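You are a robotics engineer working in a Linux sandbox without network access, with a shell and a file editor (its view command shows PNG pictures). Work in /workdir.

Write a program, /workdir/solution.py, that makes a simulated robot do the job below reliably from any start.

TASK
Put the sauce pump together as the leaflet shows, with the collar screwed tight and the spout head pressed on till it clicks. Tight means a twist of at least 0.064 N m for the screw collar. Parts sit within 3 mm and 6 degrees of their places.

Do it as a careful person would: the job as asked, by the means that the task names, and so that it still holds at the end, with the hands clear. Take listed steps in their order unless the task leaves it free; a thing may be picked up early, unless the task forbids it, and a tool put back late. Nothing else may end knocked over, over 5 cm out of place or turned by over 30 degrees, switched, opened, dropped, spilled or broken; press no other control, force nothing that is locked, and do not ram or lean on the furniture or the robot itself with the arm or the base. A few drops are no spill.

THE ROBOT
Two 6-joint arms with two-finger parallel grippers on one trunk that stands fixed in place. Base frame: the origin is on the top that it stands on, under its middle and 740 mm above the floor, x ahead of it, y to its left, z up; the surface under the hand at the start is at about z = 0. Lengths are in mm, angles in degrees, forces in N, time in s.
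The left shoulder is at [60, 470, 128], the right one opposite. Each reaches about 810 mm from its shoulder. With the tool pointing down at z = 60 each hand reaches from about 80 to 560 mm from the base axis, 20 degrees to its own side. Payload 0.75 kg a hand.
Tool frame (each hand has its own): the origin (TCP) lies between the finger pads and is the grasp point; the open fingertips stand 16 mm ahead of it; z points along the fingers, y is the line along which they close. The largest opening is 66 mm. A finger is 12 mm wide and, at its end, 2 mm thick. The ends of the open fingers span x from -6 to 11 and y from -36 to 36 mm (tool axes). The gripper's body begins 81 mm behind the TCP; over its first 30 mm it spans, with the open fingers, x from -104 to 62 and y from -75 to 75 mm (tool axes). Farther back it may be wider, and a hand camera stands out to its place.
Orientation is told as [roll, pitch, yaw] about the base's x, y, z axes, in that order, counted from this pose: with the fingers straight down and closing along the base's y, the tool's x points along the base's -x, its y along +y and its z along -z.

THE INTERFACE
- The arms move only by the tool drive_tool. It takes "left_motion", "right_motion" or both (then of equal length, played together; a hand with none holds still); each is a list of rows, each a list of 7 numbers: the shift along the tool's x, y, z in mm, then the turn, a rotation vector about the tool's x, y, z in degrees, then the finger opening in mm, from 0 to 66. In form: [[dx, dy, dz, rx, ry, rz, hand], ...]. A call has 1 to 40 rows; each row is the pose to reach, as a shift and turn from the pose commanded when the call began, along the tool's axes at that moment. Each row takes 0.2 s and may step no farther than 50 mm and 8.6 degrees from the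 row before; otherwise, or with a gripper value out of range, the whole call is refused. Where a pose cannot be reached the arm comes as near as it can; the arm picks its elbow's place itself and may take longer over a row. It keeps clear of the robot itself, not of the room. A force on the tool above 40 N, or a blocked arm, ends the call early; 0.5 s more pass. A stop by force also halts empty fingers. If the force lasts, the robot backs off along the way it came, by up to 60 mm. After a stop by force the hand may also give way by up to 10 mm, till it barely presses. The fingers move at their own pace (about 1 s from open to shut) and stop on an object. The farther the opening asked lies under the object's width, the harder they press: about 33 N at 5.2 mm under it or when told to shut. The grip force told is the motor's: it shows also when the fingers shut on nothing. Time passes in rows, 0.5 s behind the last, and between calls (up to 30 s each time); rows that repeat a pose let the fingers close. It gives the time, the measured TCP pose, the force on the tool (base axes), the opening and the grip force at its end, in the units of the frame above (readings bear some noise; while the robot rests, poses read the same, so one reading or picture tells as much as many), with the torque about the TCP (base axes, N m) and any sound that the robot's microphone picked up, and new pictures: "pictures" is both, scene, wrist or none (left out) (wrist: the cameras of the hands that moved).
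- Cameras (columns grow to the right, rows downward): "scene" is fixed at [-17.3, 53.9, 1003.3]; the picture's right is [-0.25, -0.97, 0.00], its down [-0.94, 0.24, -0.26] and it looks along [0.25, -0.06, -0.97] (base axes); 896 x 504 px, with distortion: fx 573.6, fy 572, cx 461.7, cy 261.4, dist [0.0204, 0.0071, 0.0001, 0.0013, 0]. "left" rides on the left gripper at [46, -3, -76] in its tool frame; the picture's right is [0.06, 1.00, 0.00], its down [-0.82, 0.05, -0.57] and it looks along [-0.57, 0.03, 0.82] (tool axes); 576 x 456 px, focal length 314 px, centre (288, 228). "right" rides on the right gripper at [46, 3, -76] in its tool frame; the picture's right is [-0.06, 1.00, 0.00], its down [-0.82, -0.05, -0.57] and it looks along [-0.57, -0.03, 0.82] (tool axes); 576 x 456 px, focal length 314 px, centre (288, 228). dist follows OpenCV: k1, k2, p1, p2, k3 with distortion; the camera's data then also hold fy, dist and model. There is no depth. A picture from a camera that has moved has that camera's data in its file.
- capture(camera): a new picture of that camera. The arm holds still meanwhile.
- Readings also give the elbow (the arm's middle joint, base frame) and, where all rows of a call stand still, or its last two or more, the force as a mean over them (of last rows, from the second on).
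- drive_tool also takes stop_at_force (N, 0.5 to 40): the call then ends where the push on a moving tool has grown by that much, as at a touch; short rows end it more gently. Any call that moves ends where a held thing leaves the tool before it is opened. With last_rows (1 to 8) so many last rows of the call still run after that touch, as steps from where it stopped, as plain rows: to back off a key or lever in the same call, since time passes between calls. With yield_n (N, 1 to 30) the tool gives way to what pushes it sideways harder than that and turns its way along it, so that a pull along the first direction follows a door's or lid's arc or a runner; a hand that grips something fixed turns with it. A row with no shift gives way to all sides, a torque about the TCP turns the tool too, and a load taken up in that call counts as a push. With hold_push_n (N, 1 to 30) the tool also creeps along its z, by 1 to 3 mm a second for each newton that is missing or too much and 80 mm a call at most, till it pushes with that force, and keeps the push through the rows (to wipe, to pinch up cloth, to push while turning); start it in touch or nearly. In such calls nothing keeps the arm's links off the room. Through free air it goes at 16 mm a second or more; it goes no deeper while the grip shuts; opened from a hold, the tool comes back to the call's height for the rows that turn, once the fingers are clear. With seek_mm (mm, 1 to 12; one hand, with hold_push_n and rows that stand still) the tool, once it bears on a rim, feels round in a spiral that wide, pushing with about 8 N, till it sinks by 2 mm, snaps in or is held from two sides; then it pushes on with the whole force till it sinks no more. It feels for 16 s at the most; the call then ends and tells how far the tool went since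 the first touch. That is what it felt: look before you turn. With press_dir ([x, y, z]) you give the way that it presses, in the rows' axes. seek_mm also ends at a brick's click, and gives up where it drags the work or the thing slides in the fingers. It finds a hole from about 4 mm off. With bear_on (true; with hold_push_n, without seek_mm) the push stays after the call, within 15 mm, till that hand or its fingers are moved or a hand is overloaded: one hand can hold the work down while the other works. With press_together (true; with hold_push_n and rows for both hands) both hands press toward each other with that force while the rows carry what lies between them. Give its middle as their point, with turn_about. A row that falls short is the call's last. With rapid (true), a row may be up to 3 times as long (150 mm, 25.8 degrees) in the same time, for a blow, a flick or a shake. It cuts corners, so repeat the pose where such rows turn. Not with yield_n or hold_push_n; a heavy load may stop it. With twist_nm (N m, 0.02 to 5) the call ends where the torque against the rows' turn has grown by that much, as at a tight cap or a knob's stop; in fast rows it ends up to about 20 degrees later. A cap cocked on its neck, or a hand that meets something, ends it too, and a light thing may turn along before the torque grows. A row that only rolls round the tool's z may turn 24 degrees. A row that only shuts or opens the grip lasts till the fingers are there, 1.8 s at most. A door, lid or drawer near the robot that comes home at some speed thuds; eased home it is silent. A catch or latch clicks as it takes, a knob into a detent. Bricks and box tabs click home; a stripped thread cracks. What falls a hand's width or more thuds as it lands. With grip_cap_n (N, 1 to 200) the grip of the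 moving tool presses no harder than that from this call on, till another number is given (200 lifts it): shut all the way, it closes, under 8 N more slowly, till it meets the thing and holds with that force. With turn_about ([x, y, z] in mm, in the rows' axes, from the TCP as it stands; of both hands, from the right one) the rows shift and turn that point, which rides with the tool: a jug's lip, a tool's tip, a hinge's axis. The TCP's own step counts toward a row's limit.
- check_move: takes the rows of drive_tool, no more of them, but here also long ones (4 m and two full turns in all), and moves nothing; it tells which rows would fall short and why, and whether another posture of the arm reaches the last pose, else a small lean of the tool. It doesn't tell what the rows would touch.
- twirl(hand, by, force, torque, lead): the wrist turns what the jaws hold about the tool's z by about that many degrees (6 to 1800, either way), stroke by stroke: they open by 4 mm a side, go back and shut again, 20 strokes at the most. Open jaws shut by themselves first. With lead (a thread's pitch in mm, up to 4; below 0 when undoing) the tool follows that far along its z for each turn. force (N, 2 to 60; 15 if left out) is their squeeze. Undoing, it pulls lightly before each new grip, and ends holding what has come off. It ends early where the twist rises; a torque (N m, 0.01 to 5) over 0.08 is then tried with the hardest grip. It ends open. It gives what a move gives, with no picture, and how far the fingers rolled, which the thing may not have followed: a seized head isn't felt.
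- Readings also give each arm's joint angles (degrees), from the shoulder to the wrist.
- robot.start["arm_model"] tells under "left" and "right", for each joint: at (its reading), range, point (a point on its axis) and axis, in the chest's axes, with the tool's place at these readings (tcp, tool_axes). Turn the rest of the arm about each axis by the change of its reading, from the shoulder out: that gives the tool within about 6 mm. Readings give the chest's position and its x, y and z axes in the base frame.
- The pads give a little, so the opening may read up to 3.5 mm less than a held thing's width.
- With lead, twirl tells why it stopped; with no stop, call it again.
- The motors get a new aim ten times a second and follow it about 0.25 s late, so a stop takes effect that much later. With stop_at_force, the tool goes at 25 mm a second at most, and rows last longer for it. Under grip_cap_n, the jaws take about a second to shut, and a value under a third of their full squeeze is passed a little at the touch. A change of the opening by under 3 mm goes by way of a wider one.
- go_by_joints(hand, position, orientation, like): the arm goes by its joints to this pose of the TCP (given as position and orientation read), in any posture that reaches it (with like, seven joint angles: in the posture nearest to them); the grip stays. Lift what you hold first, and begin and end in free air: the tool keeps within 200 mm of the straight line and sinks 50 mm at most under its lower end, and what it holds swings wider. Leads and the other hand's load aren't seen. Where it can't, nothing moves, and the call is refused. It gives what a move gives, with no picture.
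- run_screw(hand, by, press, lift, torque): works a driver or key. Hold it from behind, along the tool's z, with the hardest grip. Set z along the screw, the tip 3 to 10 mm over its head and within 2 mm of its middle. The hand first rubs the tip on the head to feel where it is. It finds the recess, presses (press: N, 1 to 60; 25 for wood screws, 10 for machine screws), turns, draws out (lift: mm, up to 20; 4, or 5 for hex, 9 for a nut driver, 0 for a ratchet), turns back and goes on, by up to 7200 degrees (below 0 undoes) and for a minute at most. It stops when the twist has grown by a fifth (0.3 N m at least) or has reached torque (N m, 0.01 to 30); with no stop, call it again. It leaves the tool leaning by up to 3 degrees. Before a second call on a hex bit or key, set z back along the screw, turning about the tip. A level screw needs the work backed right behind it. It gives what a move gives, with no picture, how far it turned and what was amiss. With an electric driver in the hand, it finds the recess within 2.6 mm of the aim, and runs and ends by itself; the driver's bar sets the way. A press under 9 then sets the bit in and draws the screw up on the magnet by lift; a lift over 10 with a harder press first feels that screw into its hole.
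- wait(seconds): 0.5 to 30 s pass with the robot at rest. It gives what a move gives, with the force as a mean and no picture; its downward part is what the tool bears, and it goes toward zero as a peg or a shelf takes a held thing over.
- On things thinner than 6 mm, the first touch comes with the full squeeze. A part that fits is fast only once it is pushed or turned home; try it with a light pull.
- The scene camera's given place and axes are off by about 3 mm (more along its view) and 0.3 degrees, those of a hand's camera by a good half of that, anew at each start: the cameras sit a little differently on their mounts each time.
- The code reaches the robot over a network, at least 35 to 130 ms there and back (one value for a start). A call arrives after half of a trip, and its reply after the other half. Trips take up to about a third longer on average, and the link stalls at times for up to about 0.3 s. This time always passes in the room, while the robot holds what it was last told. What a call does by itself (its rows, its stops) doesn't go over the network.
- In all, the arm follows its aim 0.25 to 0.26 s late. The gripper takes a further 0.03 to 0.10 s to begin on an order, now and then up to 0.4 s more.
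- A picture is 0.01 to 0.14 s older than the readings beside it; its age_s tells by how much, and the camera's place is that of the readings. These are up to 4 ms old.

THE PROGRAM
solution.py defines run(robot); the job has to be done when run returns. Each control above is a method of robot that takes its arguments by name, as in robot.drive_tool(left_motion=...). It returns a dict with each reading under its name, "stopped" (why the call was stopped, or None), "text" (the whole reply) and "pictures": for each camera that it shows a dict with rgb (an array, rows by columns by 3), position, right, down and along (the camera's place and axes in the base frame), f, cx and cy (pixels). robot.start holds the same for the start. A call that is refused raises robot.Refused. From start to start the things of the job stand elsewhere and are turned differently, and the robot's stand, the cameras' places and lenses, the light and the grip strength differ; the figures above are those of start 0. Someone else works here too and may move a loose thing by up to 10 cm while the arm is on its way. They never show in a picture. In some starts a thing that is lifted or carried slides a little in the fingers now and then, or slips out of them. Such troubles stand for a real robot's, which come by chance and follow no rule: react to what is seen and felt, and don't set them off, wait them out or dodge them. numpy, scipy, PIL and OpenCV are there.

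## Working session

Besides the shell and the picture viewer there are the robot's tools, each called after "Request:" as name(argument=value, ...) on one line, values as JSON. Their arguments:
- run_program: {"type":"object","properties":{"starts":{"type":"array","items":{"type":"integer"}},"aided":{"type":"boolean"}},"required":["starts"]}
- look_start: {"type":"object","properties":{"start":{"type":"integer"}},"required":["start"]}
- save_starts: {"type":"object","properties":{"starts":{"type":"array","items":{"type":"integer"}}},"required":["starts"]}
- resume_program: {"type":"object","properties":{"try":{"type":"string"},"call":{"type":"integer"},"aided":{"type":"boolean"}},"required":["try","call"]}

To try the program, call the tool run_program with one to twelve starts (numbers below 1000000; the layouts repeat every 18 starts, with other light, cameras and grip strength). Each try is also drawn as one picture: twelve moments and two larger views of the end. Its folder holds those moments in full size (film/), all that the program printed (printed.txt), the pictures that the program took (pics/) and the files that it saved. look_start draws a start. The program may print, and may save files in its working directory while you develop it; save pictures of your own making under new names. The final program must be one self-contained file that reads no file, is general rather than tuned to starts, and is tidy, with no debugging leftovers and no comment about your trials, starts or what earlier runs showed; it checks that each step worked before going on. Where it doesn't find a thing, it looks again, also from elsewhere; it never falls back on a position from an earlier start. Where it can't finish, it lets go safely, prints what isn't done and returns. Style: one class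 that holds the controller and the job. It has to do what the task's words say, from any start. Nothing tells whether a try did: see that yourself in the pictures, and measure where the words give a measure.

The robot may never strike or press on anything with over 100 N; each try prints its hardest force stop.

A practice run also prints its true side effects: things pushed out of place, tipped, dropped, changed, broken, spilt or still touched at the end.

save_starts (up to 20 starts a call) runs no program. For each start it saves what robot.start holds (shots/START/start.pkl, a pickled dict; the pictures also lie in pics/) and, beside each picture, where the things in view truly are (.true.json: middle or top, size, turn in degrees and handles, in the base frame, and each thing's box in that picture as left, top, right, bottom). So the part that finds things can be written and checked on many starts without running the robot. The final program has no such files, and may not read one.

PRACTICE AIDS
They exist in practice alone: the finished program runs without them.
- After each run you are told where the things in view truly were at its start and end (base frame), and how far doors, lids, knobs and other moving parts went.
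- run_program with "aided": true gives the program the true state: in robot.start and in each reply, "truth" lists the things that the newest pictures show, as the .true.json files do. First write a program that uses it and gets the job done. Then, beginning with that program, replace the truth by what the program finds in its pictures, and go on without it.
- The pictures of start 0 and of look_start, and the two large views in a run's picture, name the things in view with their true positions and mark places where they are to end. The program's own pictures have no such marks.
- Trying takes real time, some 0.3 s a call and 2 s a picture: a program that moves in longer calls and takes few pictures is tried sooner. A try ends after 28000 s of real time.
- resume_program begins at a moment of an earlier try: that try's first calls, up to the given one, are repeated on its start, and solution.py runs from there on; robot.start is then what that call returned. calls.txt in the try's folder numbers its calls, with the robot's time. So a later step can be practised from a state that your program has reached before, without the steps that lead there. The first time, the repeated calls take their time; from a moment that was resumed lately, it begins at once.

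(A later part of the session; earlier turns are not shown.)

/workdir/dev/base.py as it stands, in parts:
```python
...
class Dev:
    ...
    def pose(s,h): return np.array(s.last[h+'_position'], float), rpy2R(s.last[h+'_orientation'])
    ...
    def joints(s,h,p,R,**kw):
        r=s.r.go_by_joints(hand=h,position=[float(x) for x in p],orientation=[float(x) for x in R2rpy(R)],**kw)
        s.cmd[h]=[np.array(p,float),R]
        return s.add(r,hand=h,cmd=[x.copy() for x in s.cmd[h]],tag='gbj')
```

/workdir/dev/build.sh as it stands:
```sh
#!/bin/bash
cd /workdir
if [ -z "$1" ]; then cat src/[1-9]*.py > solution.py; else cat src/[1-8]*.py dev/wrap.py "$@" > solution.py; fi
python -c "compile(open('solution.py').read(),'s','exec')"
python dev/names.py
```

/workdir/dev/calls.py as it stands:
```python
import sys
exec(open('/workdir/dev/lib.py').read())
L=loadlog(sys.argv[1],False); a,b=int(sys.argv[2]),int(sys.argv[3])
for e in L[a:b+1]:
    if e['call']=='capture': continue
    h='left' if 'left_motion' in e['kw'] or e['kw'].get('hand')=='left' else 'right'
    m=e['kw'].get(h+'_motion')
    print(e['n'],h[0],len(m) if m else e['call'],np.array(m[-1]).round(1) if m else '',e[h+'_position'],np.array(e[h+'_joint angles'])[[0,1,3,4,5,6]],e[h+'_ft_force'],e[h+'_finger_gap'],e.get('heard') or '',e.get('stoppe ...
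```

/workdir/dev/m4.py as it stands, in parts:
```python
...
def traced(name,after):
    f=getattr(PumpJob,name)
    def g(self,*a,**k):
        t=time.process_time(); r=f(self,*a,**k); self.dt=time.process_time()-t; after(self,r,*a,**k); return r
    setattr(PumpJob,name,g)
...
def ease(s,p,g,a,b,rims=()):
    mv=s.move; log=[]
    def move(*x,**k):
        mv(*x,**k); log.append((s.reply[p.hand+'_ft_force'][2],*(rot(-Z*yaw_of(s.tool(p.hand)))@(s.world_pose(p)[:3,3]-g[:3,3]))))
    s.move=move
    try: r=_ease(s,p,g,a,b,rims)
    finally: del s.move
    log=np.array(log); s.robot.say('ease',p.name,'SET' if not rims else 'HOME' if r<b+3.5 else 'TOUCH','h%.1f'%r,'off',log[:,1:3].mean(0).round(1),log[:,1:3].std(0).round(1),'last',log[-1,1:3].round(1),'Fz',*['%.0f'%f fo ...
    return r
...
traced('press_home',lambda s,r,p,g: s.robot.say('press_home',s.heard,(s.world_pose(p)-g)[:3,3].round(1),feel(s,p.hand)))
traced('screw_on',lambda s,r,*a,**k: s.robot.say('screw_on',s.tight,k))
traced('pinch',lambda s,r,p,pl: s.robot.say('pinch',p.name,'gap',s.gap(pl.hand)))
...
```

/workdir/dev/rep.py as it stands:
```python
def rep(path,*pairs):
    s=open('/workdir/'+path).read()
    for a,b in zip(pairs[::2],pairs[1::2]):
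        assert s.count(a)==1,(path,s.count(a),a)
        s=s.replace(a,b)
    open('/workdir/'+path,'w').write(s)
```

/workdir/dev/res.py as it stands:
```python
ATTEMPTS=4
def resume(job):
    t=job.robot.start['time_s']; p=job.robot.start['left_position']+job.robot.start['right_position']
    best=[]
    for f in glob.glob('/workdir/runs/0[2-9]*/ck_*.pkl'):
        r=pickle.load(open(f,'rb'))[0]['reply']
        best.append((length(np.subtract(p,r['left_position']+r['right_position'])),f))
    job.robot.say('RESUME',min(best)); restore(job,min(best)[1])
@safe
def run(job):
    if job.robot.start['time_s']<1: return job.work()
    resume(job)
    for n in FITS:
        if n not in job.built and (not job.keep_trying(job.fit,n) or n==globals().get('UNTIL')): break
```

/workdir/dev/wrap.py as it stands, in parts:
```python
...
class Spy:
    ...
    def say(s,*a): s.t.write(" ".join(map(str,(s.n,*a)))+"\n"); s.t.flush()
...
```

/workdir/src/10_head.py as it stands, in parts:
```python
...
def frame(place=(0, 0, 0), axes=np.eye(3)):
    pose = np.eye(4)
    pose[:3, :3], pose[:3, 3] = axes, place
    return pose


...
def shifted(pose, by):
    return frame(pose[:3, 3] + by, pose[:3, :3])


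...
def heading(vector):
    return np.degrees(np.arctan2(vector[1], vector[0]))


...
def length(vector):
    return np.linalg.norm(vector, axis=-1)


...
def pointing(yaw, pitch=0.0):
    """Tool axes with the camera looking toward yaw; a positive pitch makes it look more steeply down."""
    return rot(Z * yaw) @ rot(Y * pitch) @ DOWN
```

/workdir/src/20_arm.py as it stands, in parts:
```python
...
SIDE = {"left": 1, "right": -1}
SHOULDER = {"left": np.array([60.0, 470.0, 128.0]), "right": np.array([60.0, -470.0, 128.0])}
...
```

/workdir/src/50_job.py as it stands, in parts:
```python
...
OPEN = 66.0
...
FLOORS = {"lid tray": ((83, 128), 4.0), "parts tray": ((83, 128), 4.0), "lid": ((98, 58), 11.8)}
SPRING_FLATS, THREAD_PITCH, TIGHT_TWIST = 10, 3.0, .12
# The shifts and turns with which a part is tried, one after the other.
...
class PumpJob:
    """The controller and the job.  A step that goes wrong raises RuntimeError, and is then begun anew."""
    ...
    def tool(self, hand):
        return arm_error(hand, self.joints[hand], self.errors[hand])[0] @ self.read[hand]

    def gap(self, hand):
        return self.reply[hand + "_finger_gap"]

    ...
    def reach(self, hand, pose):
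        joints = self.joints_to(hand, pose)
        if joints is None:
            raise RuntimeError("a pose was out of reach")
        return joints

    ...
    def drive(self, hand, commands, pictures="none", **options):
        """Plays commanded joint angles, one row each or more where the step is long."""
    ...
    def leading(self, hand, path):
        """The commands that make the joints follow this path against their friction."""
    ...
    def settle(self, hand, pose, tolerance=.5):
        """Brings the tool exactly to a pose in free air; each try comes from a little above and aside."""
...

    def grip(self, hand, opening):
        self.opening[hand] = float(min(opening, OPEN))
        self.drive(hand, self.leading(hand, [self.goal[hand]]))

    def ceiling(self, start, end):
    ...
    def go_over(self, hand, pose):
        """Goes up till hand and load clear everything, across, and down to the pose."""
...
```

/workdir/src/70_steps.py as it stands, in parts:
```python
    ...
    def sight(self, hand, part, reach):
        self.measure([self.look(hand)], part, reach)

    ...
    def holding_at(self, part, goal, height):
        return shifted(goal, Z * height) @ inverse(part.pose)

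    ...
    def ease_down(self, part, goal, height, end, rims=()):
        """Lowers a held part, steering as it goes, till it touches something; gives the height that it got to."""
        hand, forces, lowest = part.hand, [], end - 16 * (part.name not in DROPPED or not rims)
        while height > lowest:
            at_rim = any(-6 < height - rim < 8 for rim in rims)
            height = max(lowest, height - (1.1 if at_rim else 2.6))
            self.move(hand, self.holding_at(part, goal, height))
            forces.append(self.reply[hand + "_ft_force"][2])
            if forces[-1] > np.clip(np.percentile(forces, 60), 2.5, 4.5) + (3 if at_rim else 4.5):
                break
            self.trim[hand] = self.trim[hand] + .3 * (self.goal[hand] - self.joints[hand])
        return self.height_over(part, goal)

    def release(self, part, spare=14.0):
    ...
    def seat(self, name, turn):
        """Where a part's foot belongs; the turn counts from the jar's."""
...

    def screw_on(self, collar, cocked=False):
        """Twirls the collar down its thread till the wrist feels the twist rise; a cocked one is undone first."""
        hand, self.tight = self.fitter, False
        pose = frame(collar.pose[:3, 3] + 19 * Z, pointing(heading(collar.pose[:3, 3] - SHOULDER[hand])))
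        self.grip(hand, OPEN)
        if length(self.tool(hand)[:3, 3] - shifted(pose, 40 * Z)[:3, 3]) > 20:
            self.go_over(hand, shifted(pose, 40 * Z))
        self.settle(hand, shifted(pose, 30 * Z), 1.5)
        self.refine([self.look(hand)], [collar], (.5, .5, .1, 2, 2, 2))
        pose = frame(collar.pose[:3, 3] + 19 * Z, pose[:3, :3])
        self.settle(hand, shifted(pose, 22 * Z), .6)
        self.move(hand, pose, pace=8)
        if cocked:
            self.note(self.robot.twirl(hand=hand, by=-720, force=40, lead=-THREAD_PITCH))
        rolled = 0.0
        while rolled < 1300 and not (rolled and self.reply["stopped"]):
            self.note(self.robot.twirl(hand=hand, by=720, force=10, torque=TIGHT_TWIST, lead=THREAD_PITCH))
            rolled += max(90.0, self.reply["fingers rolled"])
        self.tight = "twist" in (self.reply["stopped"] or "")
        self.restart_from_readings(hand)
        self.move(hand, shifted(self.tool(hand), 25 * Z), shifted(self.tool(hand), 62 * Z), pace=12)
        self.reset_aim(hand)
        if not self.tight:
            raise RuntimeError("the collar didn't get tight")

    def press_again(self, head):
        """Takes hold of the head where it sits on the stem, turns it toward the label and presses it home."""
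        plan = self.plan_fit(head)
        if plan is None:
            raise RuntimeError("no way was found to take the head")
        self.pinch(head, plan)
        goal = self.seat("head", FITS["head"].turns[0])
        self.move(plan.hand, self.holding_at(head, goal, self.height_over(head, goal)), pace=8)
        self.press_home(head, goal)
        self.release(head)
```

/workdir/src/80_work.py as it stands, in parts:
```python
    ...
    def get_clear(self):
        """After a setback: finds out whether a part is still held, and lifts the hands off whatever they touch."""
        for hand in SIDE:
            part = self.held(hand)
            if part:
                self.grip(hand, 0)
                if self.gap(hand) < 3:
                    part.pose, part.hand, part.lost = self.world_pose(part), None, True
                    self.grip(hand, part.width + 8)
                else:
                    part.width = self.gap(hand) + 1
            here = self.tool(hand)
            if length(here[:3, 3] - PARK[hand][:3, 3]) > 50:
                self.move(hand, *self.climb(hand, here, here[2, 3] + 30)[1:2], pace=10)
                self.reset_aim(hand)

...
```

```bash
cd /workdir && python dev/calls.py 026_start9 97 126 | cut -c1-170 | sed -E 's/ +/ /g'
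```

```text
97 l 8 [-1. -1. 6.4 0. 0. -0.1 66. ] [320.8, 24.9, 164.8] [58.8 36.2 48.2 2.2 98. -0.5] [-0.3, 0.1, 1.6] 66.0 
98 l 8 [ 0.1 -0.4 -0.1 0.2 -0.3 -0.2 66. ] [320.6, 26.6, 162.5] [58.6 35.7 49.4 2.6 97.2 -0.4] [-4.6, 6.7, -2.2] 66.0 
99 l 8 [-0.6 -0.5 -1. -0.1 -0.1 0.1 66. ] [320.9, 25.0, 164.9] [58.7 35.8 48.9 2.4 97.2 -0.2] [0.6, 0.8, 1.0] 66.0 
100 l 8 [ 0.3 -0.4 -0.1 -0. 0.1 0.1 66. ] [319.9, 25.5, 164.3] [58.8 35.9 48.9 2.3 97.6 -0.4] [-3.2, 6.0, -1.3] 66.0 
101 l 4 [-0.1 0.4 10.3 0. -1.3 -0.2 66. ] [320.6, 23.7, 146.6] [58.8 35.8 52.3 2.4 93.9 -0.4] [4.4, -8.9, 2.3] 66.0 
102 l 1 [ 0. 0. 0. 0. 0. 0. 66.] [320.5, 23.7, 146.6] [58.8 35.8 52.4 2.4 93.9 -0.4] [4.2, -7.4, 1.5] 66.0 
103 l 40 [ 0. 0. 0. -0. 0. -150.5 66. ] [320.0, 24.2, 142.3] [ 58.8 35.6 53.6 2.3 92.7 149.8] [3.6, -5.9, -0.4] 66.0 
104 l 1 [ 0. 0. 0. 0. 0. 0. 66.] [319.7, 24.0, 142.5] [ 58.8 35.5 53.6 2.4 92.7 149.8] [3.2, -5.1, -0.8] 66.0 
105 l 1 [ 0. 0. 0. 0. 0. 0. 66.] [319.7, 24.0, 142.7] [ 58.8 35.5 53.6 2.4 92.7 149.8] [3.4, -3.9, -0.5] 66.0 
106 l 8 [0. 0. 0. 0. 0. 0. 0.] [319.9, 24.9, 143.2] [ 58.8 35.5 53.6 2.4 92.9 150.3] [3.2, -4.9, -0.6] 40.3 
107 l 15 [ 0. -0. 0.5 0. 0. 60.3 0. ] [319.7, 25.2, 145.0] [58.8 35.4 53.4 2.4 93.3 90. ] [-4.2, 4.9, 0.4] 40.3 
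108 l 15 [-0. -0. 0.5 0. 0. 60. 0. ] [319.3, 25.2, 142.3] [58.8 35.4 53.9 2.5 92.8 30.1] [1.8, -2.4, 1.5] 40.3 
109 l 15 [-0. 0. 0.5 0. -0. 60. 0. ] [319.1, 25.3, 143.1] [ 58.8 35.4 53.8 2.5 93. -30. ] [-4.0, 5.9, 0.1] 40.3 
110 l 15 [-0. 0. 0.5 -0. -0. 60. 0. ] [319.3, 25.5, 141.5] [ 58.8 35.3 54.2 2.3 92.6 -89.8] [-1.1, 2.5, -0.5] 40.3 
111 l 15 [ 0. 0. 0.5 -0. -0. 60. 0. ] [319.4, 25.6, 143.0] [ 58.8 35.3 53.9 2.3 92.9 -149.9] [-2.5, 6.4, -0.2] 40.3 
112 l 1 [ 0. 0. 0. 0. 0. 0. 66.] [319.3, 25.4, 143.2] [ 58.8 35.3 53.9 2.4 92.8 -150.2] [1.9, -3.4, -0.2] 66.0 
113 l 40 [ 0. 0. 0. -0. 0. 59.7 66. ] [319.6, 25.3, 143.7] [ 58.8 35.2 54. 2.3 92.7 150. ] [-3.0, 4.1, -2.9] 66.0 
114 l 1 [ 0. 0. 0. -0. 0. -0. 66.] [319.6, 25.3, 144.0] [ 58.9 35.2 54. 2.3 92.7 150. ] [-1.7, 2.9, -3.1] 66.0 
115 l 1 [ 0. 0. 0. 0. 0. 0. 66.] [319.6, 25.2, 144.2] [ 58.9 35.2 54. 2.3 92.7 150. ] [-1.6, 3.2, -2.8] 66.0 
116 l 8 [0. 0. 0. 0. 0. 0. 0.] [319.4, 24.4, 144.2] [ 58.9 35.1 54. 2.4 92.6 150. ] [-1.7, 1.2, -1.0] 40.3 
117 l 15 [ 0. -0. 0.5 0. 0. 60.3 0. ] [318.4, 24.3, 144.6] [58.9 35.1 53.9 2.5 92.7 90.3] [1.9, -3.9, 0.4] 40.3 
118 l 15 [-0. -0. 0.5 0. 0. 60. 0. ] [318.6, 24.5, 144.2] [58.9 35.1 54. 2.4 92.7 30.2] [1.2, -2.5, 0.6] 40.3 
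119 l 15 [-0. 0. 0.5 0. -0. 60. 0. ] [319.7, 24.9, 143.4] [ 58.8 35.2 54.2 2.4 92.5 -30. ] [2.7, -4.2, 0.3] 40.3 
120 l 15 [-0. 0. 0.5 -0. -0. 60. 0. ] [320.3, 25.4, 142.7] [ 58.7 35.2 54.2 2.4 92.4 -89.6] [1.1, -1.0, -0.4] 40.3 
121 l 15 [ 0. 0. 0.5 -0. -0. 60. 0. ] [320.3, 25.4, 142.7] [ 58.8 35.2 54.2 2.3 92.4 -149.6] [-0.5, 0.9, 0.6] 40.3 
122 l 1 [ 0. 0. 0. 0. 0. 0. 66.] [320.8, 24.2, 142.6] [ 58.8 35.2 54.3 2.3 92. -149.8] [4.2, -6.3, 1.7] 66.0 
123 l 40 [ 0. 0. 0. -0. 0. 59.7 66. ] [319.6, 24.8, 143.0] [ 58.9 35.1 54.3 2.3 92.2 150. ] [-1.4, 3.1, -2.0] 66.0 
124 l 1 [ 0. 0. 0. -0. 0. -0. 66.] [319.6, 24.8, 143.1] [ 58.9 35.1 54.3 2.3 92.2 150. ] [-1.5, 4.1, -1.9] 66.0 
125 l 1 [ 0. 0. 0. 0. 0. 0. 66.] [319.6, 24.8, 143.2] [ 58.9 35.1 54.3 2.3 92.3 150. ] [-2.0, 3.0, -1.2] 66.0 
126 l 8 [0. 0. 0. 0. 0. 0. 0.] [319.4, 24.5, 143.5] [ 58.9 35.1 54.2 2.4 92.4 150. ] [-2.6, 4.4, -0.2] 40.6 
```

```bash
cd /workdir && cat > /tmp/e2.py <<'E'
exec(open('/workdir/dev/rep.py').read())
def swap(s,start,end,new):
    a=s.index(start); b=s.index(end) if end else len(s); return s[:a]+new+s[b:]
s=open('/workdir/src/70_steps.py').read()
s=swap(s,'    def screw_on(','    def press_again(','''    def roll(self, hand, pose, angle):
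        """Rolls the wrist's last joint to an angle, clockwise from above, with the rest of the arm as for the pose."""
        end = np.r_[self.reach(hand, pose)[:5], -SIDE[hand] * angle]
        path = np.linspace(self.goal[hand], end, int(abs(end - self.goal[hand])[5] / 7) + 2)
        self.steer(hand, [*path[1:], end, end])

    def stroke(self, hand, collar, axes, way, squeeze):
        """Grips the collar lightly and turns it by a wrist's reach; tells whether the twist rose on the way."""
        lowest = self.seat("collar", 0)[2, 3]
        self.grip(hand, OPEN)
        self.roll(hand, frame(collar.pose[:3, 3] + TURNING_HEIGHT * Z, axes), -150 * way)
        self.grip(hand, 0, squeeze)
        for angle in range(-130, 151, 20):
            collar.pose[2, 3] = np.clip(collar.pose[2, 3] - way * THREAD_PITCH * 20 / 360, lowest, lowest + 7)
            self.roll(hand, frame(collar.pose[:3, 3] + TURNING_HEIGHT * Z, axes), angle * way)
            if way > 0 and self.reply[hand + "_moment"][2] > TIGHT_TWIST:
                return True
        return False

    def screw_on(self, collar, cocked=False):
        """Screws the collar down till the wrist feels the twist rise; a cocked one is undone first."""
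        hand, self.tight = self.fitter, False
        axes = pointing(heading(collar.pose[:3, 3] - SHOULDER[hand]))
        above = frame(collar.pose[:3, 3] + 55 * Z, axes)
        self.grip(hand, OPEN)
        if length(self.tool(hand)[:3, 3] - above[:3, 3]) > 20:
            self.go_over(hand, above)
        self.settle(hand, above, 1.5)
        self.sight(hand, collar, 4)
        self.settle(hand, frame(collar.pose[:3, 3] + 42 * Z, axes), .6)
        self.move(hand, frame(collar.pose[:3, 3] + TURNING_HEIGHT * Z, axes), pace=8)
        for _ in range(2 * cocked):
            self.stroke(hand, collar, axes, -1, 20)
        self.tight = any(self.stroke(hand, collar, axes, 1, squeeze) for squeeze in (8, 8, 8, 12, 16))
        self.grip(hand, OPEN)
        self.move(hand, shifted(self.tool(hand), 25 * Z), shifted(self.tool(hand), 62 * Z), pace=12)
        if not self.tight:
            raise RuntimeError("the collar didn't get tight")

''')
open('/workdir/src/70_steps.py','w').write(s)
rep('src/70_steps.py','''            self.move(hand, self.holding_at(part, goal, height))
            forces''','''            self.steer(hand, [self.reach(hand, self.holding_at(part, goal, height))] * 2)
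            forces''','''                break
            self.trim[hand] = self.trim[hand] + .3 * (self.goal[hand] - self.joints[hand])
''','''                break
''')
rep('src/50_job.py','''    def grip(self, hand, opening):
        self.opening[hand] = float(min(opening, OPEN))
        self.drive(hand, self.leading(hand, [self.goal[hand]]))
''','''    def steer(self, hand, path):
        """Follows a path of joint angles, and corrects the commands to come by a part of the miss."""
        self.drive(hand, self.leading(hand, path))
        self.trim[hand] = (self.trim[hand] + .3 * (self.goal[hand] - self.joints[hand])).clip(-1.5, 1.5)

    def grip(self, hand, opening, squeeze=200):
        self.opening[hand] = float(min(opening, OPEN))
        self.drive(hand, self.leading(hand, [self.goal[hand]]), grip_cap_n=squeeze)
''','SPRING_FLATS, THREAD_PITCH, TIGHT_TWIST = 10, 3.0, .12','''SPRING_FLATS, THREAD_PITCH, TURNING_HEIGHT = 10, 3.0, 22.0
TIGHT_TWIST = .17  # N m as read: the twist that the collar needs, the wrist's own friction and a margin''')
rep('src/80_work.py','''                    part.width = self.gap(hand) + 1
''','''                    part.width = self.gap(hand) + 1
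            elif not self.opening[hand]:
                self.grip(hand, self.gap(hand) + 14)
''')
rep('dev/m4.py','mv=s.move; log=[]','mv=s.steer; log=[]','s.move=move','s.steer=move','del s.move','del s.steer',
"traced('screw_on'","""_stroke=PumpJob.stroke
def stroke(s,h,c,*a):
    mv=s.steer; log=[]
    def move(*x,**k):
        mv(*x,**k); log.append((s.reply[h+'_moment'][2],*(s.tool(h)-c.pose)[:3,3],s.gap(h)))
    s.steer=move
    try: r=_stroke(s,h,c,*a)
    finally: del s.steer
    log=np.array(log); s.robot.say('stroke',a[1:],r,'xyz',log[:,1:4].min(0).round(1),log[:,1:4].max(0).round(1),'gap',log[1,4],'M',*['%.0f'%(100*f) for f in log[:,0]]); return r
PumpJob.stroke=stroke
traced('screw_on'""")
E
python /tmp/e2.py && dev/build.sh dev/m4.py dev/res.py
```

```text
(no output)
```

Request:
run_program(starts=[0,6,11,12,15,16,17,9], aided=true)

```text
start 0: the program ran to its end; ended at 1005 s after 557 calls; force stops 0; side effects: none; picture: runs/027_start0/film.png
truly, at the start (base frame, mm): sauce jar middle [347.0, 107.0, 43.0], turned 130.0 degrees; pump lid middle [322.0, 347.0, 19.0], turned -1.0 degrees; pump barrel middle [316.0, -279.0, 51.0], turned 141.0 degrees; valve ball middle [177.0, -252.0, 8.0], turned -19.0 degrees; pump spring middle [249.0, -113.0, 22.0], turned 57.0 degrees; plunger middle [128.0, -187.0, 43.0], turned 37.0 degrees; screw collar middle [197.0, 155.0, 9.0], turned -71.0 degrees; spout head middle [431.0, -167.0, 17.0], turned -70.0 degrees; green parts tray middle [300.0, -120.0, 8.0], turned -90.0 degrees; sauce pump leaflet middle [600.0, 100.0, 133.0], turned -90.0 degrees; green lid tray middle [336.0, 340.0, 5.0], turned -91.0 degrees; glass cloth middle [578.0, -256.0, 27.0], its own corners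 [[540.0, -300.0, 1.0], [548.0, -385.0, 6.0], [612.0, -285.0, 1.0], [522.0, -140.0, 11.0]], 17% lying open
truly, at the end (base frame, mm): sauce jar middle [347.0, 108.0, 43.0], turned 130.0 degrees; pump lid middle [348.0, 109.0, 92.0], turned -50.0 degrees; pump barrel middle [348.0, 109.0, 75.0], turned 127.0 degrees; plunger middle [347.0, 109.0, 131.0], turned 74.0 degrees; screw collar middle [348.0, 109.0, 122.0], turned -127.0 degrees; spout head middle [368.0, 127.0, 176.0], turned 130.0 degrees; teal t-shirt middle [382.0, 583.0, 44.0], its own corners (two of the hem, then the upper outer ends) [[288.0, 575.0, 3.0], [392.0, 601.0, 2.0], [301.0, 454.0, 12.0], [313.0, 642.0, 1.0]], the middle of its top edge [492.0, 551.0, 5.0], 12% lying open; green lid tray middle [336.0, 340.0, 5.0], turned -91.0 degrees; box of nitrile gloves middle [480.0, -800.0, 241.0], turned 90.0 degrees; glass cloth middle [578.0, -256.0, 27.0], its own corners [[540.0, -300.0, 1.0], [548.0, -385.0, 6.0], [612.0, -285.0, 1.0], [522.0, -140.0, 11.0]], 17% lying open; green parts tray middle [300.0, -120.0, 8.0], turned -90.0 degrees
Setback: stopped in row 10 (left hand): the held thing left the tool; the commanded pose i
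The pump is put together.

start 6: the program ran to its end; ended at 1231 s after 775 calls; force stops 0; side effects: none; picture: runs/027_start6/film.png
truly, at the start (base frame, mm): sauce jar middle [366.0, 140.0, 43.0], turned -175.0 degrees; pump lid middle [291.0, 324.0, 19.0], turned 172.0 degrees; pump barrel middle [478.0, -222.0, 51.0], turned 112.0 degrees; valve ball middle [362.0, -204.0, 18.0], turned -176.0 degrees; pump spring middle [121.0, 127.0, 18.0], turned 18.0 degrees; plunger middle [211.0, 146.0, 43.0], turned -89.0 degrees; screw collar middle [385.0, 5.0, 9.0], turned -52.0 degrees; spout head middle [114.0, -172.0, 17.0], turned -6.0 degrees; green parts tray middle [300.0, -120.0, 8.0], turned -90.0 degrees; green lid tray middle [315.0, 327.0, 5.0], turned -89.0 degrees; sauce pump leaflet middle [600.0, 100.0, 133.0], turned -90.0 degrees; glass cloth middle [578.0, -256.0, 27.0], its own corners [[540.0, -300.0, 1.0], [548.0, -385.0, 6.0], [612.0, -285.0, 1.0], [522.0, -140.0, 11.0]], 17% lying open
truly, at the end (base frame, mm): sauce jar middle [366.0, 140.0, 43.0], turned -175.0 degrees; pump lid middle [366.0, 140.0, 92.0], turned -175.0 degrees; pump barrel middle [366.0, 140.0, 75.0], turned -179.0 degrees; plunger middle [367.0, 139.0, 131.0], turned -149.0 degrees; screw collar middle [366.0, 140.0, 122.0], turned 8.0 degrees; spout head middle [364.0, 166.0, 176.0], turned -175.0 degrees; teal t-shirt middle [382.0, 583.0, 44.0], its own corners (two of the hem, then the upper outer ends) [[288.0, 575.0, 3.0], [392.0, 601.0, 2.0], [301.0, 454.0, 12.0], [313.0, 642.0, 1.0]], the middle of its top edge [492.0, 551.0, 5.0], 12% lying open; green lid tray middle [315.0, 327.0, 5.0], turned -89.0 degrees; detergent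 capsule middle [121.0, -722.0, 296.0], turned 180.0 degrees; glass cloth middle [578.0, -256.0, 27.0], its own corners [[540.0, -300.0, 1.0], [548.0, -385.0, 6.0], [612.0, -285.0, 1.0], [522.0, -140.0, 11.0]], 17% lying open; box of nitrile gloves middle [480.0, -800.0, 241.0], turned 90.0 degrees; green parts tray middle [300.0, -120.0, 8.0], turned -90.0 degrees; detergent capsule middle [-33.0, -722.0, 296.0], turned -179.0 degrees
Setback: the barrel didn't go into its place.
Setback: the spring didn't sit in its place.
The pump is put together.

start 11: the program ran to its end; ended at 1424 s after 677 calls; force stops 0; side effects: none; picture: runs/027_start11/film.png
truly, at the start (base frame, mm): sauce jar middle [191.0, 65.0, 43.0], turned -87.0 degrees; pump lid middle [220.0, 286.0, 19.0], turned 4.0 degrees; pump barrel middle [347.0, -239.0, 51.0], turned -32.0 degrees; valve ball middle [263.0, -146.0, 12.0], turned -179.0 degrees; pump spring middle [75.0, -284.0, 18.0], turned 3.0 degrees; plunger middle [196.0, -71.0, 43.0], turned 178.0 degrees; screw collar middle [166.0, -180.0, 13.0], turned 74.0 degrees; spout head middle [279.0, -339.0, 17.0], turned 28.0 degrees; teal t-shirt middle [282.0, 533.0, 44.0], its own corners (two of the hem, then the upper outer ends) [[188.0, 525.0, 3.0], [292.0, 551.0, 2.0], [201.0, 404.0, 12.0], [213.0, 592.0, 1.0]], the middle of its top edge [392.0, 501.0, 5.0], 12% lying open; glass cloth middle [477.0, -307.0, 27.0], its own corners [[439.0, -350.0, 1.0], [448.0, -436.0, 6.0], [512.0, -335.0, 1.0], [422.0, -190.0, 11.0]], 17% lying open; green lid tray middle [220.0, 286.0, 5.0], turned -86.0 degrees; green parts tray middle [200.0, -170.0, 8.0], turned -90.0 degrees; box of nitrile gloves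 middle [380.0, -850.0, 241.0], turned 90.0 degrees
truly, at the end (base frame, mm): sauce jar middle [191.0, 65.0, 43.0], turned -87.0 degrees; pump lid middle [191.0, 65.0, 92.0], turned -88.0 degrees; pump barrel middle [191.0, 65.0, 75.0], turned -1.0 degrees; plunger middle [192.0, 64.0, 131.0], turned -152.0 degrees; screw collar middle [191.0, 65.0, 122.0], turned -15.0 degrees; spout head middle [310.0, -165.0, 17.0], turned 134.0 degrees; teal t-shirt middle [282.0, 532.0, 44.0], its own corners (two of the hem, then the upper outer ends) [[188.0, 525.0, 3.0], [292.0, 551.0, 2.0], [201.0, 404.0, 12.0], [213.0, 592.0, 1.0]], the middle of its top edge [392.0, 501.0, 5.0], 12% lying open; green lid tray middle [220.0, 286.0, 5.0], turned -86.0 degrees; glass cloth middle [479.0, -308.0, 25.0], its own corners [[444.0, -354.0, 1.0], [432.0, -435.0, 27.0], [512.0, -334.0, 1.0], [422.0, -190.0, 11.0]], 18% lying open; green parts tray middle [200.0, -170.0, 8.0], turned -90.0 degrees; box of nitrile gloves middle [380.0, -850.0, 241.0], turned 90.0 degrees; detergent capsule middle [21.0, -772.0, 296.0], turned 180.0 degrees
Setback: stopped in row 13 (right hand): the held thing left the tool; the commanded pose 
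Setback: no way was found to take the barrel.
Setback: stopped in row 14 (right hand): the held thing left the tool; the commanded pose 
Setback: the head wasn't where it had been.
Setback: no way was found to take the head.
Setback: no way was found to take the head.
Not fitted: head

start 12: the program ran to its end; ended at 1044 s after 560 calls; force stops 0; side effects: none; picture: runs/027_start12/film.png
truly, at the start (base frame, mm): sauce jar middle [202.0, 99.0, 43.0], turned -52.0 degrees; pump lid middle [175.0, 315.0, 19.0], turned 3.0 degrees; pump barrel middle [54.0, -248.0, 51.0], turned 98.0 degrees; valve ball middle [345.0, 163.0, 8.0], turned 112.0 degrees; pump spring middle [366.0, -95.0, 18.0], turned -166.0 degrees; plunger middle [345.0, -43.0, 43.0], turned 169.0 degrees; screw collar middle [229.0, -250.0, 9.0], turned -54.0 degrees; spout head middle [186.0, -84.0, 21.0], turned -120.0 degrees; teal t-shirt middle [282.0, 583.0, 44.0], its own corners (two of the hem, then the upper outer ends) [[188.0, 575.0, 3.0], [292.0, 601.0, 2.0], [201.0, 454.0, 12.0], [213.0, 642.0, 1.0]], the middle of its top edge [392.0, 551.0, 5.0], 12% lying open; glass cloth middle [477.0, -257.0, 27.0], its own corners [[439.0, -300.0, 1.0], [448.0, -386.0, 6.0], [512.0, -285.0, 1.0], [422.0, -140.0, 11.0]], 17% lying open; green parts tray middle [200.0, -120.0, 8.0], turned -90.0 degrees; green lid tray middle [175.0, 315.0, 5.0], turned -87.0 degrees; sauce pump leaflet middle [509.0, 134.0, 133.0], turned -92.0 degrees
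truly, at the end (base frame, mm): sauce jar middle [203.0, 99.0, 43.0], turned -52.0 degrees; pump lid middle [203.0, 98.0, 92.0], turned -52.0 degrees; pump barrel middle [203.0, 98.0, 75.0], turned 34.0 degrees; plunger middle [204.0, 99.0, 131.0], turned 141.0 degrees; screw collar middle [203.0, 98.0, 122.0], turned 160.0 degrees; spout head middle [182.0, 82.0, 177.0], turned -53.0 degrees; teal t-shirt middle [282.0, 583.0, 44.0], its own corners (two of the hem, then the upper outer ends) [[188.0, 575.0, 3.0], [292.0, 601.0, 2.0], [201.0, 454.0, 12.0], [213.0, 642.0, 1.0]], the middle of its top edge [392.0, 551.0, 5.0], 12% lying open; green lid tray middle [175.0, 315.0, 5.0], turned -87.0 degrees; glass cloth middle [477.0, -257.0, 27.0], its own corners [[439.0, -300.0, 1.0], [448.0, -386.0, 6.0], [512.0, -285.0, 1.0], [422.0, -140.0, 11.0]], 17% lying open; detergent capsule middle [21.0, -722.0, 296.0], turned 180.0 degrees; sauce pump leaflet middle [509.0, 134.0, 133.0], turned -92.0 degrees; green parts tray middle [200.0, -120.0, 8.0], turned -90.0 degrees; sealed bin liner carton middle [400.0, -810.0, 24.0], turned -179.0 degrees
Setback: stopped in row 18 (right hand): the arm was blocked (upper arm on something outsi
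Setback: stopped in row 5 (right hand): the arm was blocked (upper arm on something outsid
The pump is put together.

start 15: the program ran to its end; ended at 1273 s after 743 calls; force stops 0; side effects: none; picture: runs/027_start15/film.png
truly, at the start (base frame, mm): sauce jar middle [182.0, 89.0, 43.0], turned -86.0 degrees; pump lid middle [166.0, 296.0, 19.0], turned -3.0 degrees; pump barrel middle [100.0, -274.0, 51.0], turned -62.0 degrees; valve ball middle [372.0, -177.0, 8.0], turned 85.0 degrees; pump spring middle [303.0, -82.0, 22.0], turned -151.0 degrees; plunger middle [185.0, -266.0, 43.0], turned 164.0 degrees; screw collar middle [288.0, 101.0, 9.0], turned 18.0 degrees; spout head middle [269.0, -272.0, 17.0], turned -27.0 degrees; sauce pump leaflet middle [507.0, 114.0, 133.0], turned -89.0 degrees; green parts tray middle [200.0, -120.0, 8.0], turned -90.0 degrees; glass cloth middle [478.0, -256.0, 27.0], its own corners [[440.0, -300.0, 1.0], [448.0, -386.0, 6.0], [512.0, -285.0, 1.0], [422.0, -140.0, 11.0]], 17% lying open; green lid tray middle [200.0, 320.0, 5.0], turned -90.0 degrees
truly, at the end (base frame, mm): sauce jar middle [183.0, 89.0, 43.0], turned -86.0 degrees; pump lid middle [183.0, 90.0, 92.0], turned -87.0 degrees; pump barrel middle [183.0, 90.0, 75.0], turned 90.0 degrees; plunger middle [183.0, 90.0, 131.0], turned 104.0 degrees; screw collar middle [183.0, 90.0, 122.0], turned 16.0 degrees; spout head middle [155.0, 88.0, 176.0], turned -87.0 degrees; teal t-shirt middle [282.0, 583.0, 44.0], its own corners (two of the hem, then the upper outer ends) [[188.0, 575.0, 3.0], [292.0, 601.0, 2.0], [201.0, 454.0, 12.0], [213.0, 642.0, 1.0]], the middle of its top edge [392.0, 551.0, 5.0], 12% lying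 open; green lid tray middle [200.0, 320.0, 5.0], turned -90.0 degrees; glass cloth middle [478.0, -256.0, 27.0], its own corners [[440.0, -300.0, 1.0], [448.0, -386.0, 6.0], [512.0, -285.0, 1.0], [422.0, -140.0, 11.0]], 17% lying open; detergent capsule middle [21.0, -722.0, 296.0], turned 180.0 degrees; green parts tray middle [200.0, -120.0, 8.0], turned -90.0 degrees; sauce pump leaflet middle [507.0, 114.0, 133.0], turned -89.0 degrees
Setback: a pose was out of reach.
The pump is put together.

start 16: the program ran to its end; ended at 1240 s after 772 calls; force stops 0; side effects: none; picture: runs/027_start16/film.png
truly, at the start (base frame, mm): sauce jar middle [281.0, 119.0, 43.0], turned -91.0 degrees; pump lid middle [290.0, 325.0, 19.0], turned -4.0 degrees; pump barrel middle [465.0, -226.0, 51.0], turned 3.0 degrees; valve ball middle [201.0, -104.0, 12.0], turned 99.0 degrees; pump spring middle [387.0, 178.0, 18.0], turned -79.0 degrees; plunger middle [449.0, -31.0, 43.0], turned 68.0 degrees; screw collar middle [104.0, -146.0, 9.0], turned 16.0 degrees; spout head middle [408.0, 49.0, 17.0], turned -60.0 degrees; green parts tray middle [300.0, -120.0, 8.0], turned -90.0 degrees; green lid tray middle [290.0, 325.0, 5.0], turned -94.0 degrees; sauce pump leaflet middle [600.0, 100.0, 133.0], turned -90.0 degrees; glass cloth middle [578.0, -256.0, 27.0], its own corners [[540.0, -300.0, 1.0], [548.0, -385.0, 6.0], [612.0, -285.0, 1.0], [522.0, -140.0, 11.0]], 17% lying open
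truly, at the end (base frame, mm): sauce jar middle [281.0, 119.0, 43.0], turned -91.0 degrees; pump lid middle [281.0, 119.0, 92.0], turned -92.0 degrees; pump barrel middle [281.0, 119.0, 75.0], turned -5.0 degrees; plunger middle [281.0, 120.0, 131.0], turned 125.0 degrees; screw collar middle [281.0, 119.0, 122.0], turned -21.0 degrees; spout head middle [254.0, 120.0, 177.0], turned -92.0 degrees; teal t-shirt middle [382.0, 583.0, 44.0], its own corners (two of the hem, then the upper outer ends) [[288.0, 575.0, 3.0], [392.0, 601.0, 2.0], [301.0, 454.0, 12.0], [313.0, 642.0, 1.0]], the middle of its top edge [492.0, 551.0, 5.0], 12% lying open; green lid tray middle [290.0, 325.0, 5.0], turned -94.0 degrees; detergent capsule middle [121.0, -722.0, 296.0], turned 180.0 degrees; glass cloth middle [578.0, -256.0, 27.0], its own corners [[540.0, -300.0, 1.0], [548.0, -385.0, 6.0], [612.0, -285.0, 1.0], [522.0, -140.0, 11.0]], 17% lying open; green parts tray middle [300.0, -120.0, 8.0], turned -90.0 degrees; box of nitrile gloves middle [480.0, -800.0, 241.0], turned 90.0 degrees; detergent capsule middle [-33.0, -722.0, 296.0], turned -179.0 degrees
Setback: the collar didn't go into its place.
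Setback: the collar wasn't where it had been.
The pump is put together.

start 17: the program ran to its end; ended at 1284 s after 827 calls; force stops 0; side effects: none; picture: runs/027_start17/film.png
truly, at the start (base frame, mm): sauce jar middle [186.0, 112.0, 43.0], turned -16.0 degrees; pump lid middle [237.0, 337.0, 19.0], turned 1.0 degrees; pump barrel middle [48.0, -253.0, 51.0], turned 49.0 degrees; valve ball middle [50.0, 80.0, 8.0], turned 156.0 degrees; pump spring middle [208.0, -104.0, 22.0], turned 8.0 degrees; plunger middle [182.0, -62.0, 47.0], turned -92.0 degrees; screw collar middle [204.0, -270.0, 9.0], turned 141.0 degrees; spout head middle [335.0, -199.0, 21.0], turned 66.0 degrees; green parts tray middle [200.0, -120.0, 8.0], turned -90.0 degrees; sauce pump leaflet middle [503.0, 111.0, 133.0], turned -88.0 degrees; glass cloth middle [477.0, -257.0, 27.0], its own corners [[439.0, -300.0, 1.0], [448.0, -386.0, 6.0], [512.0, -285.0, 1.0], [422.0, -140.0, 11.0]], 17% lying open; green lid tray middle [237.0, 337.0, 5.0], turned -89.0 degrees
truly, at the end (base frame, mm): sauce jar middle [186.0, 111.0, 43.0], turned -16.0 degrees; pump lid middle [187.0, 111.0, 92.0], turned -17.0 degrees; pump barrel middle [187.0, 111.0, 75.0], turned -110.0 degrees; plunger middle [187.0, 111.0, 131.0], turned -118.0 degrees; screw collar middle [187.0, 111.0, 122.0], turned 149.0 degrees; spout head middle [179.0, 85.0, 176.0], turned -17.0 degrees; teal t-shirt middle [282.0, 583.0, 44.0], its own corners (two of the hem, then the upper outer ends) [[188.0, 575.0, 3.0], [292.0, 601.0, 2.0], [201.0, 454.0, 12.0], [213.0, 642.0, 1.0]], the middle of its top edge [392.0, 551.0, 5.0], 12% lying open; green lid tray middle [237.0, 337.0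, 5.0], turned -89.0 degrees; glass cloth middle [477.0, -257.0, 27.0], its own corners [[439.0, -300.0, 1.0], [448.0, -386.0, 6.0], [512.0, -285.0, 1.0], [422.0, -140.0, 11.0]], 17% lying open; box of nitrile gloves middle [380.0, -800.0, 241.0], turned 90.0 degrees; detergent capsule middle [21.0, -722.0, 296.0], turned 180.0 degrees; green parts tray middle [200.0, -120.0, 8.0], turned -90.0 degrees; sauce pump leaflet middle [503.0, 111.0, 133.0], turned -88.0 degrees; box of nitrile gloves middle [520.0, -800.0, 241.0], turned 90.0 degrees
Setback: a pose was out of reach.
Setback: the collar didn't go into its place.
The pump is put together.

start 9: the program ran to its end; ended at 1242 s after 622 calls; force stops 0; side effects: none; picture: runs/027_start9/film.png
truly, at the start (base frame, mm): sauce jar middle [317.0, 17.0, 43.0], turned 138.0 degrees; pump lid middle [227.0, 232.0, 19.0], turned 3.0 degrees; pump barrel middle [361.0, -181.0, 55.0], turned -131.0 degrees; valve ball middle [144.0, -137.0, 18.0], turned 37.0 degrees; pump spring middle [242.0, -121.0, 18.0], turned -119.0 degrees; plunger middle [178.0, -261.0, 47.0], turned -144.0 degrees; screw collar middle [69.0, -328.0, 9.0], turned 146.0 degrees; spout head middle [359.0, -327.0, 17.0], turned -174.0 degrees; teal t-shirt middle [332.0, 483.0, 44.0], its own corners (two of the hem, then the upper outer ends) [[238.0, 475.0, 3.0], [342.0, 501.0, 2.0], [251.0, 354.0, 12.0], [263.0, 542.0, 1.0]], the middle of its top edge [442.0, 451.0, 5.0], 12% lying open; green parts tray middle [250.0, -220.0, 8.0], turned -90.0 degrees; glass cloth middle [528.0, -356.0, 27.0], its own corners [[490.0, -400.0, 1.0], [498.0, -485.0, 6.0], [562.0, -385.0, 1.0], [472.0, -240.0, 11.0]],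 17% lying open; green lid tray middle [227.0, 232.0, 5.0], turned -87.0 degrees
truly, at the end (base frame, mm): sauce jar middle [317.0, 17.0, 43.0], turned 138.0 degrees; pump lid middle [317.0, 18.0, 92.0], turned -42.0 degrees; pump barrel middle [318.0, 18.0, 75.0], turned -133.0 degrees; plunger middle [318.0, 18.0, 131.0], turned -88.0 degrees; screw collar middle [318.0, 18.0, 122.0], turned 165.0 degrees; spout head middle [337.0, 38.0, 177.0], turned 137.0 degrees; teal t-shirt middle [332.0, 483.0, 44.0], its own corners (two of the hem, then the upper outer ends) [[238.0, 475.0, 3.0], [342.0, 501.0, 2.0], [251.0, 354.0, 12.0], [263.0, 542.0, 1.0]], the middle of its top edge [442.0, 451.0, 5.0], 12% lying open; green lid tray middle [227.0, 232.0, 5.0], turned -87.0 degrees; glass cloth middle [528.0, -356.0, 27.0], its own corners [[490.0, -400.0, 1.0], [498.0, -485.0, 6.0], [562.0, -385.0, 1.0], [472.0, -240.0, 11.0]], 17% lying open; green parts tray middle [250.0, -220.0, 8.0], turned -90.0 degrees; detergent capsule middle [71.0, -822.0, 296.0], turned 180.0 degrees
Setback: the ball didn't sit in its place.
Setback: the ball didn't sit in its place.
Setback: the ball wasn't found.
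Setback: the head didn't sit in its place.
The pump is put together.
```

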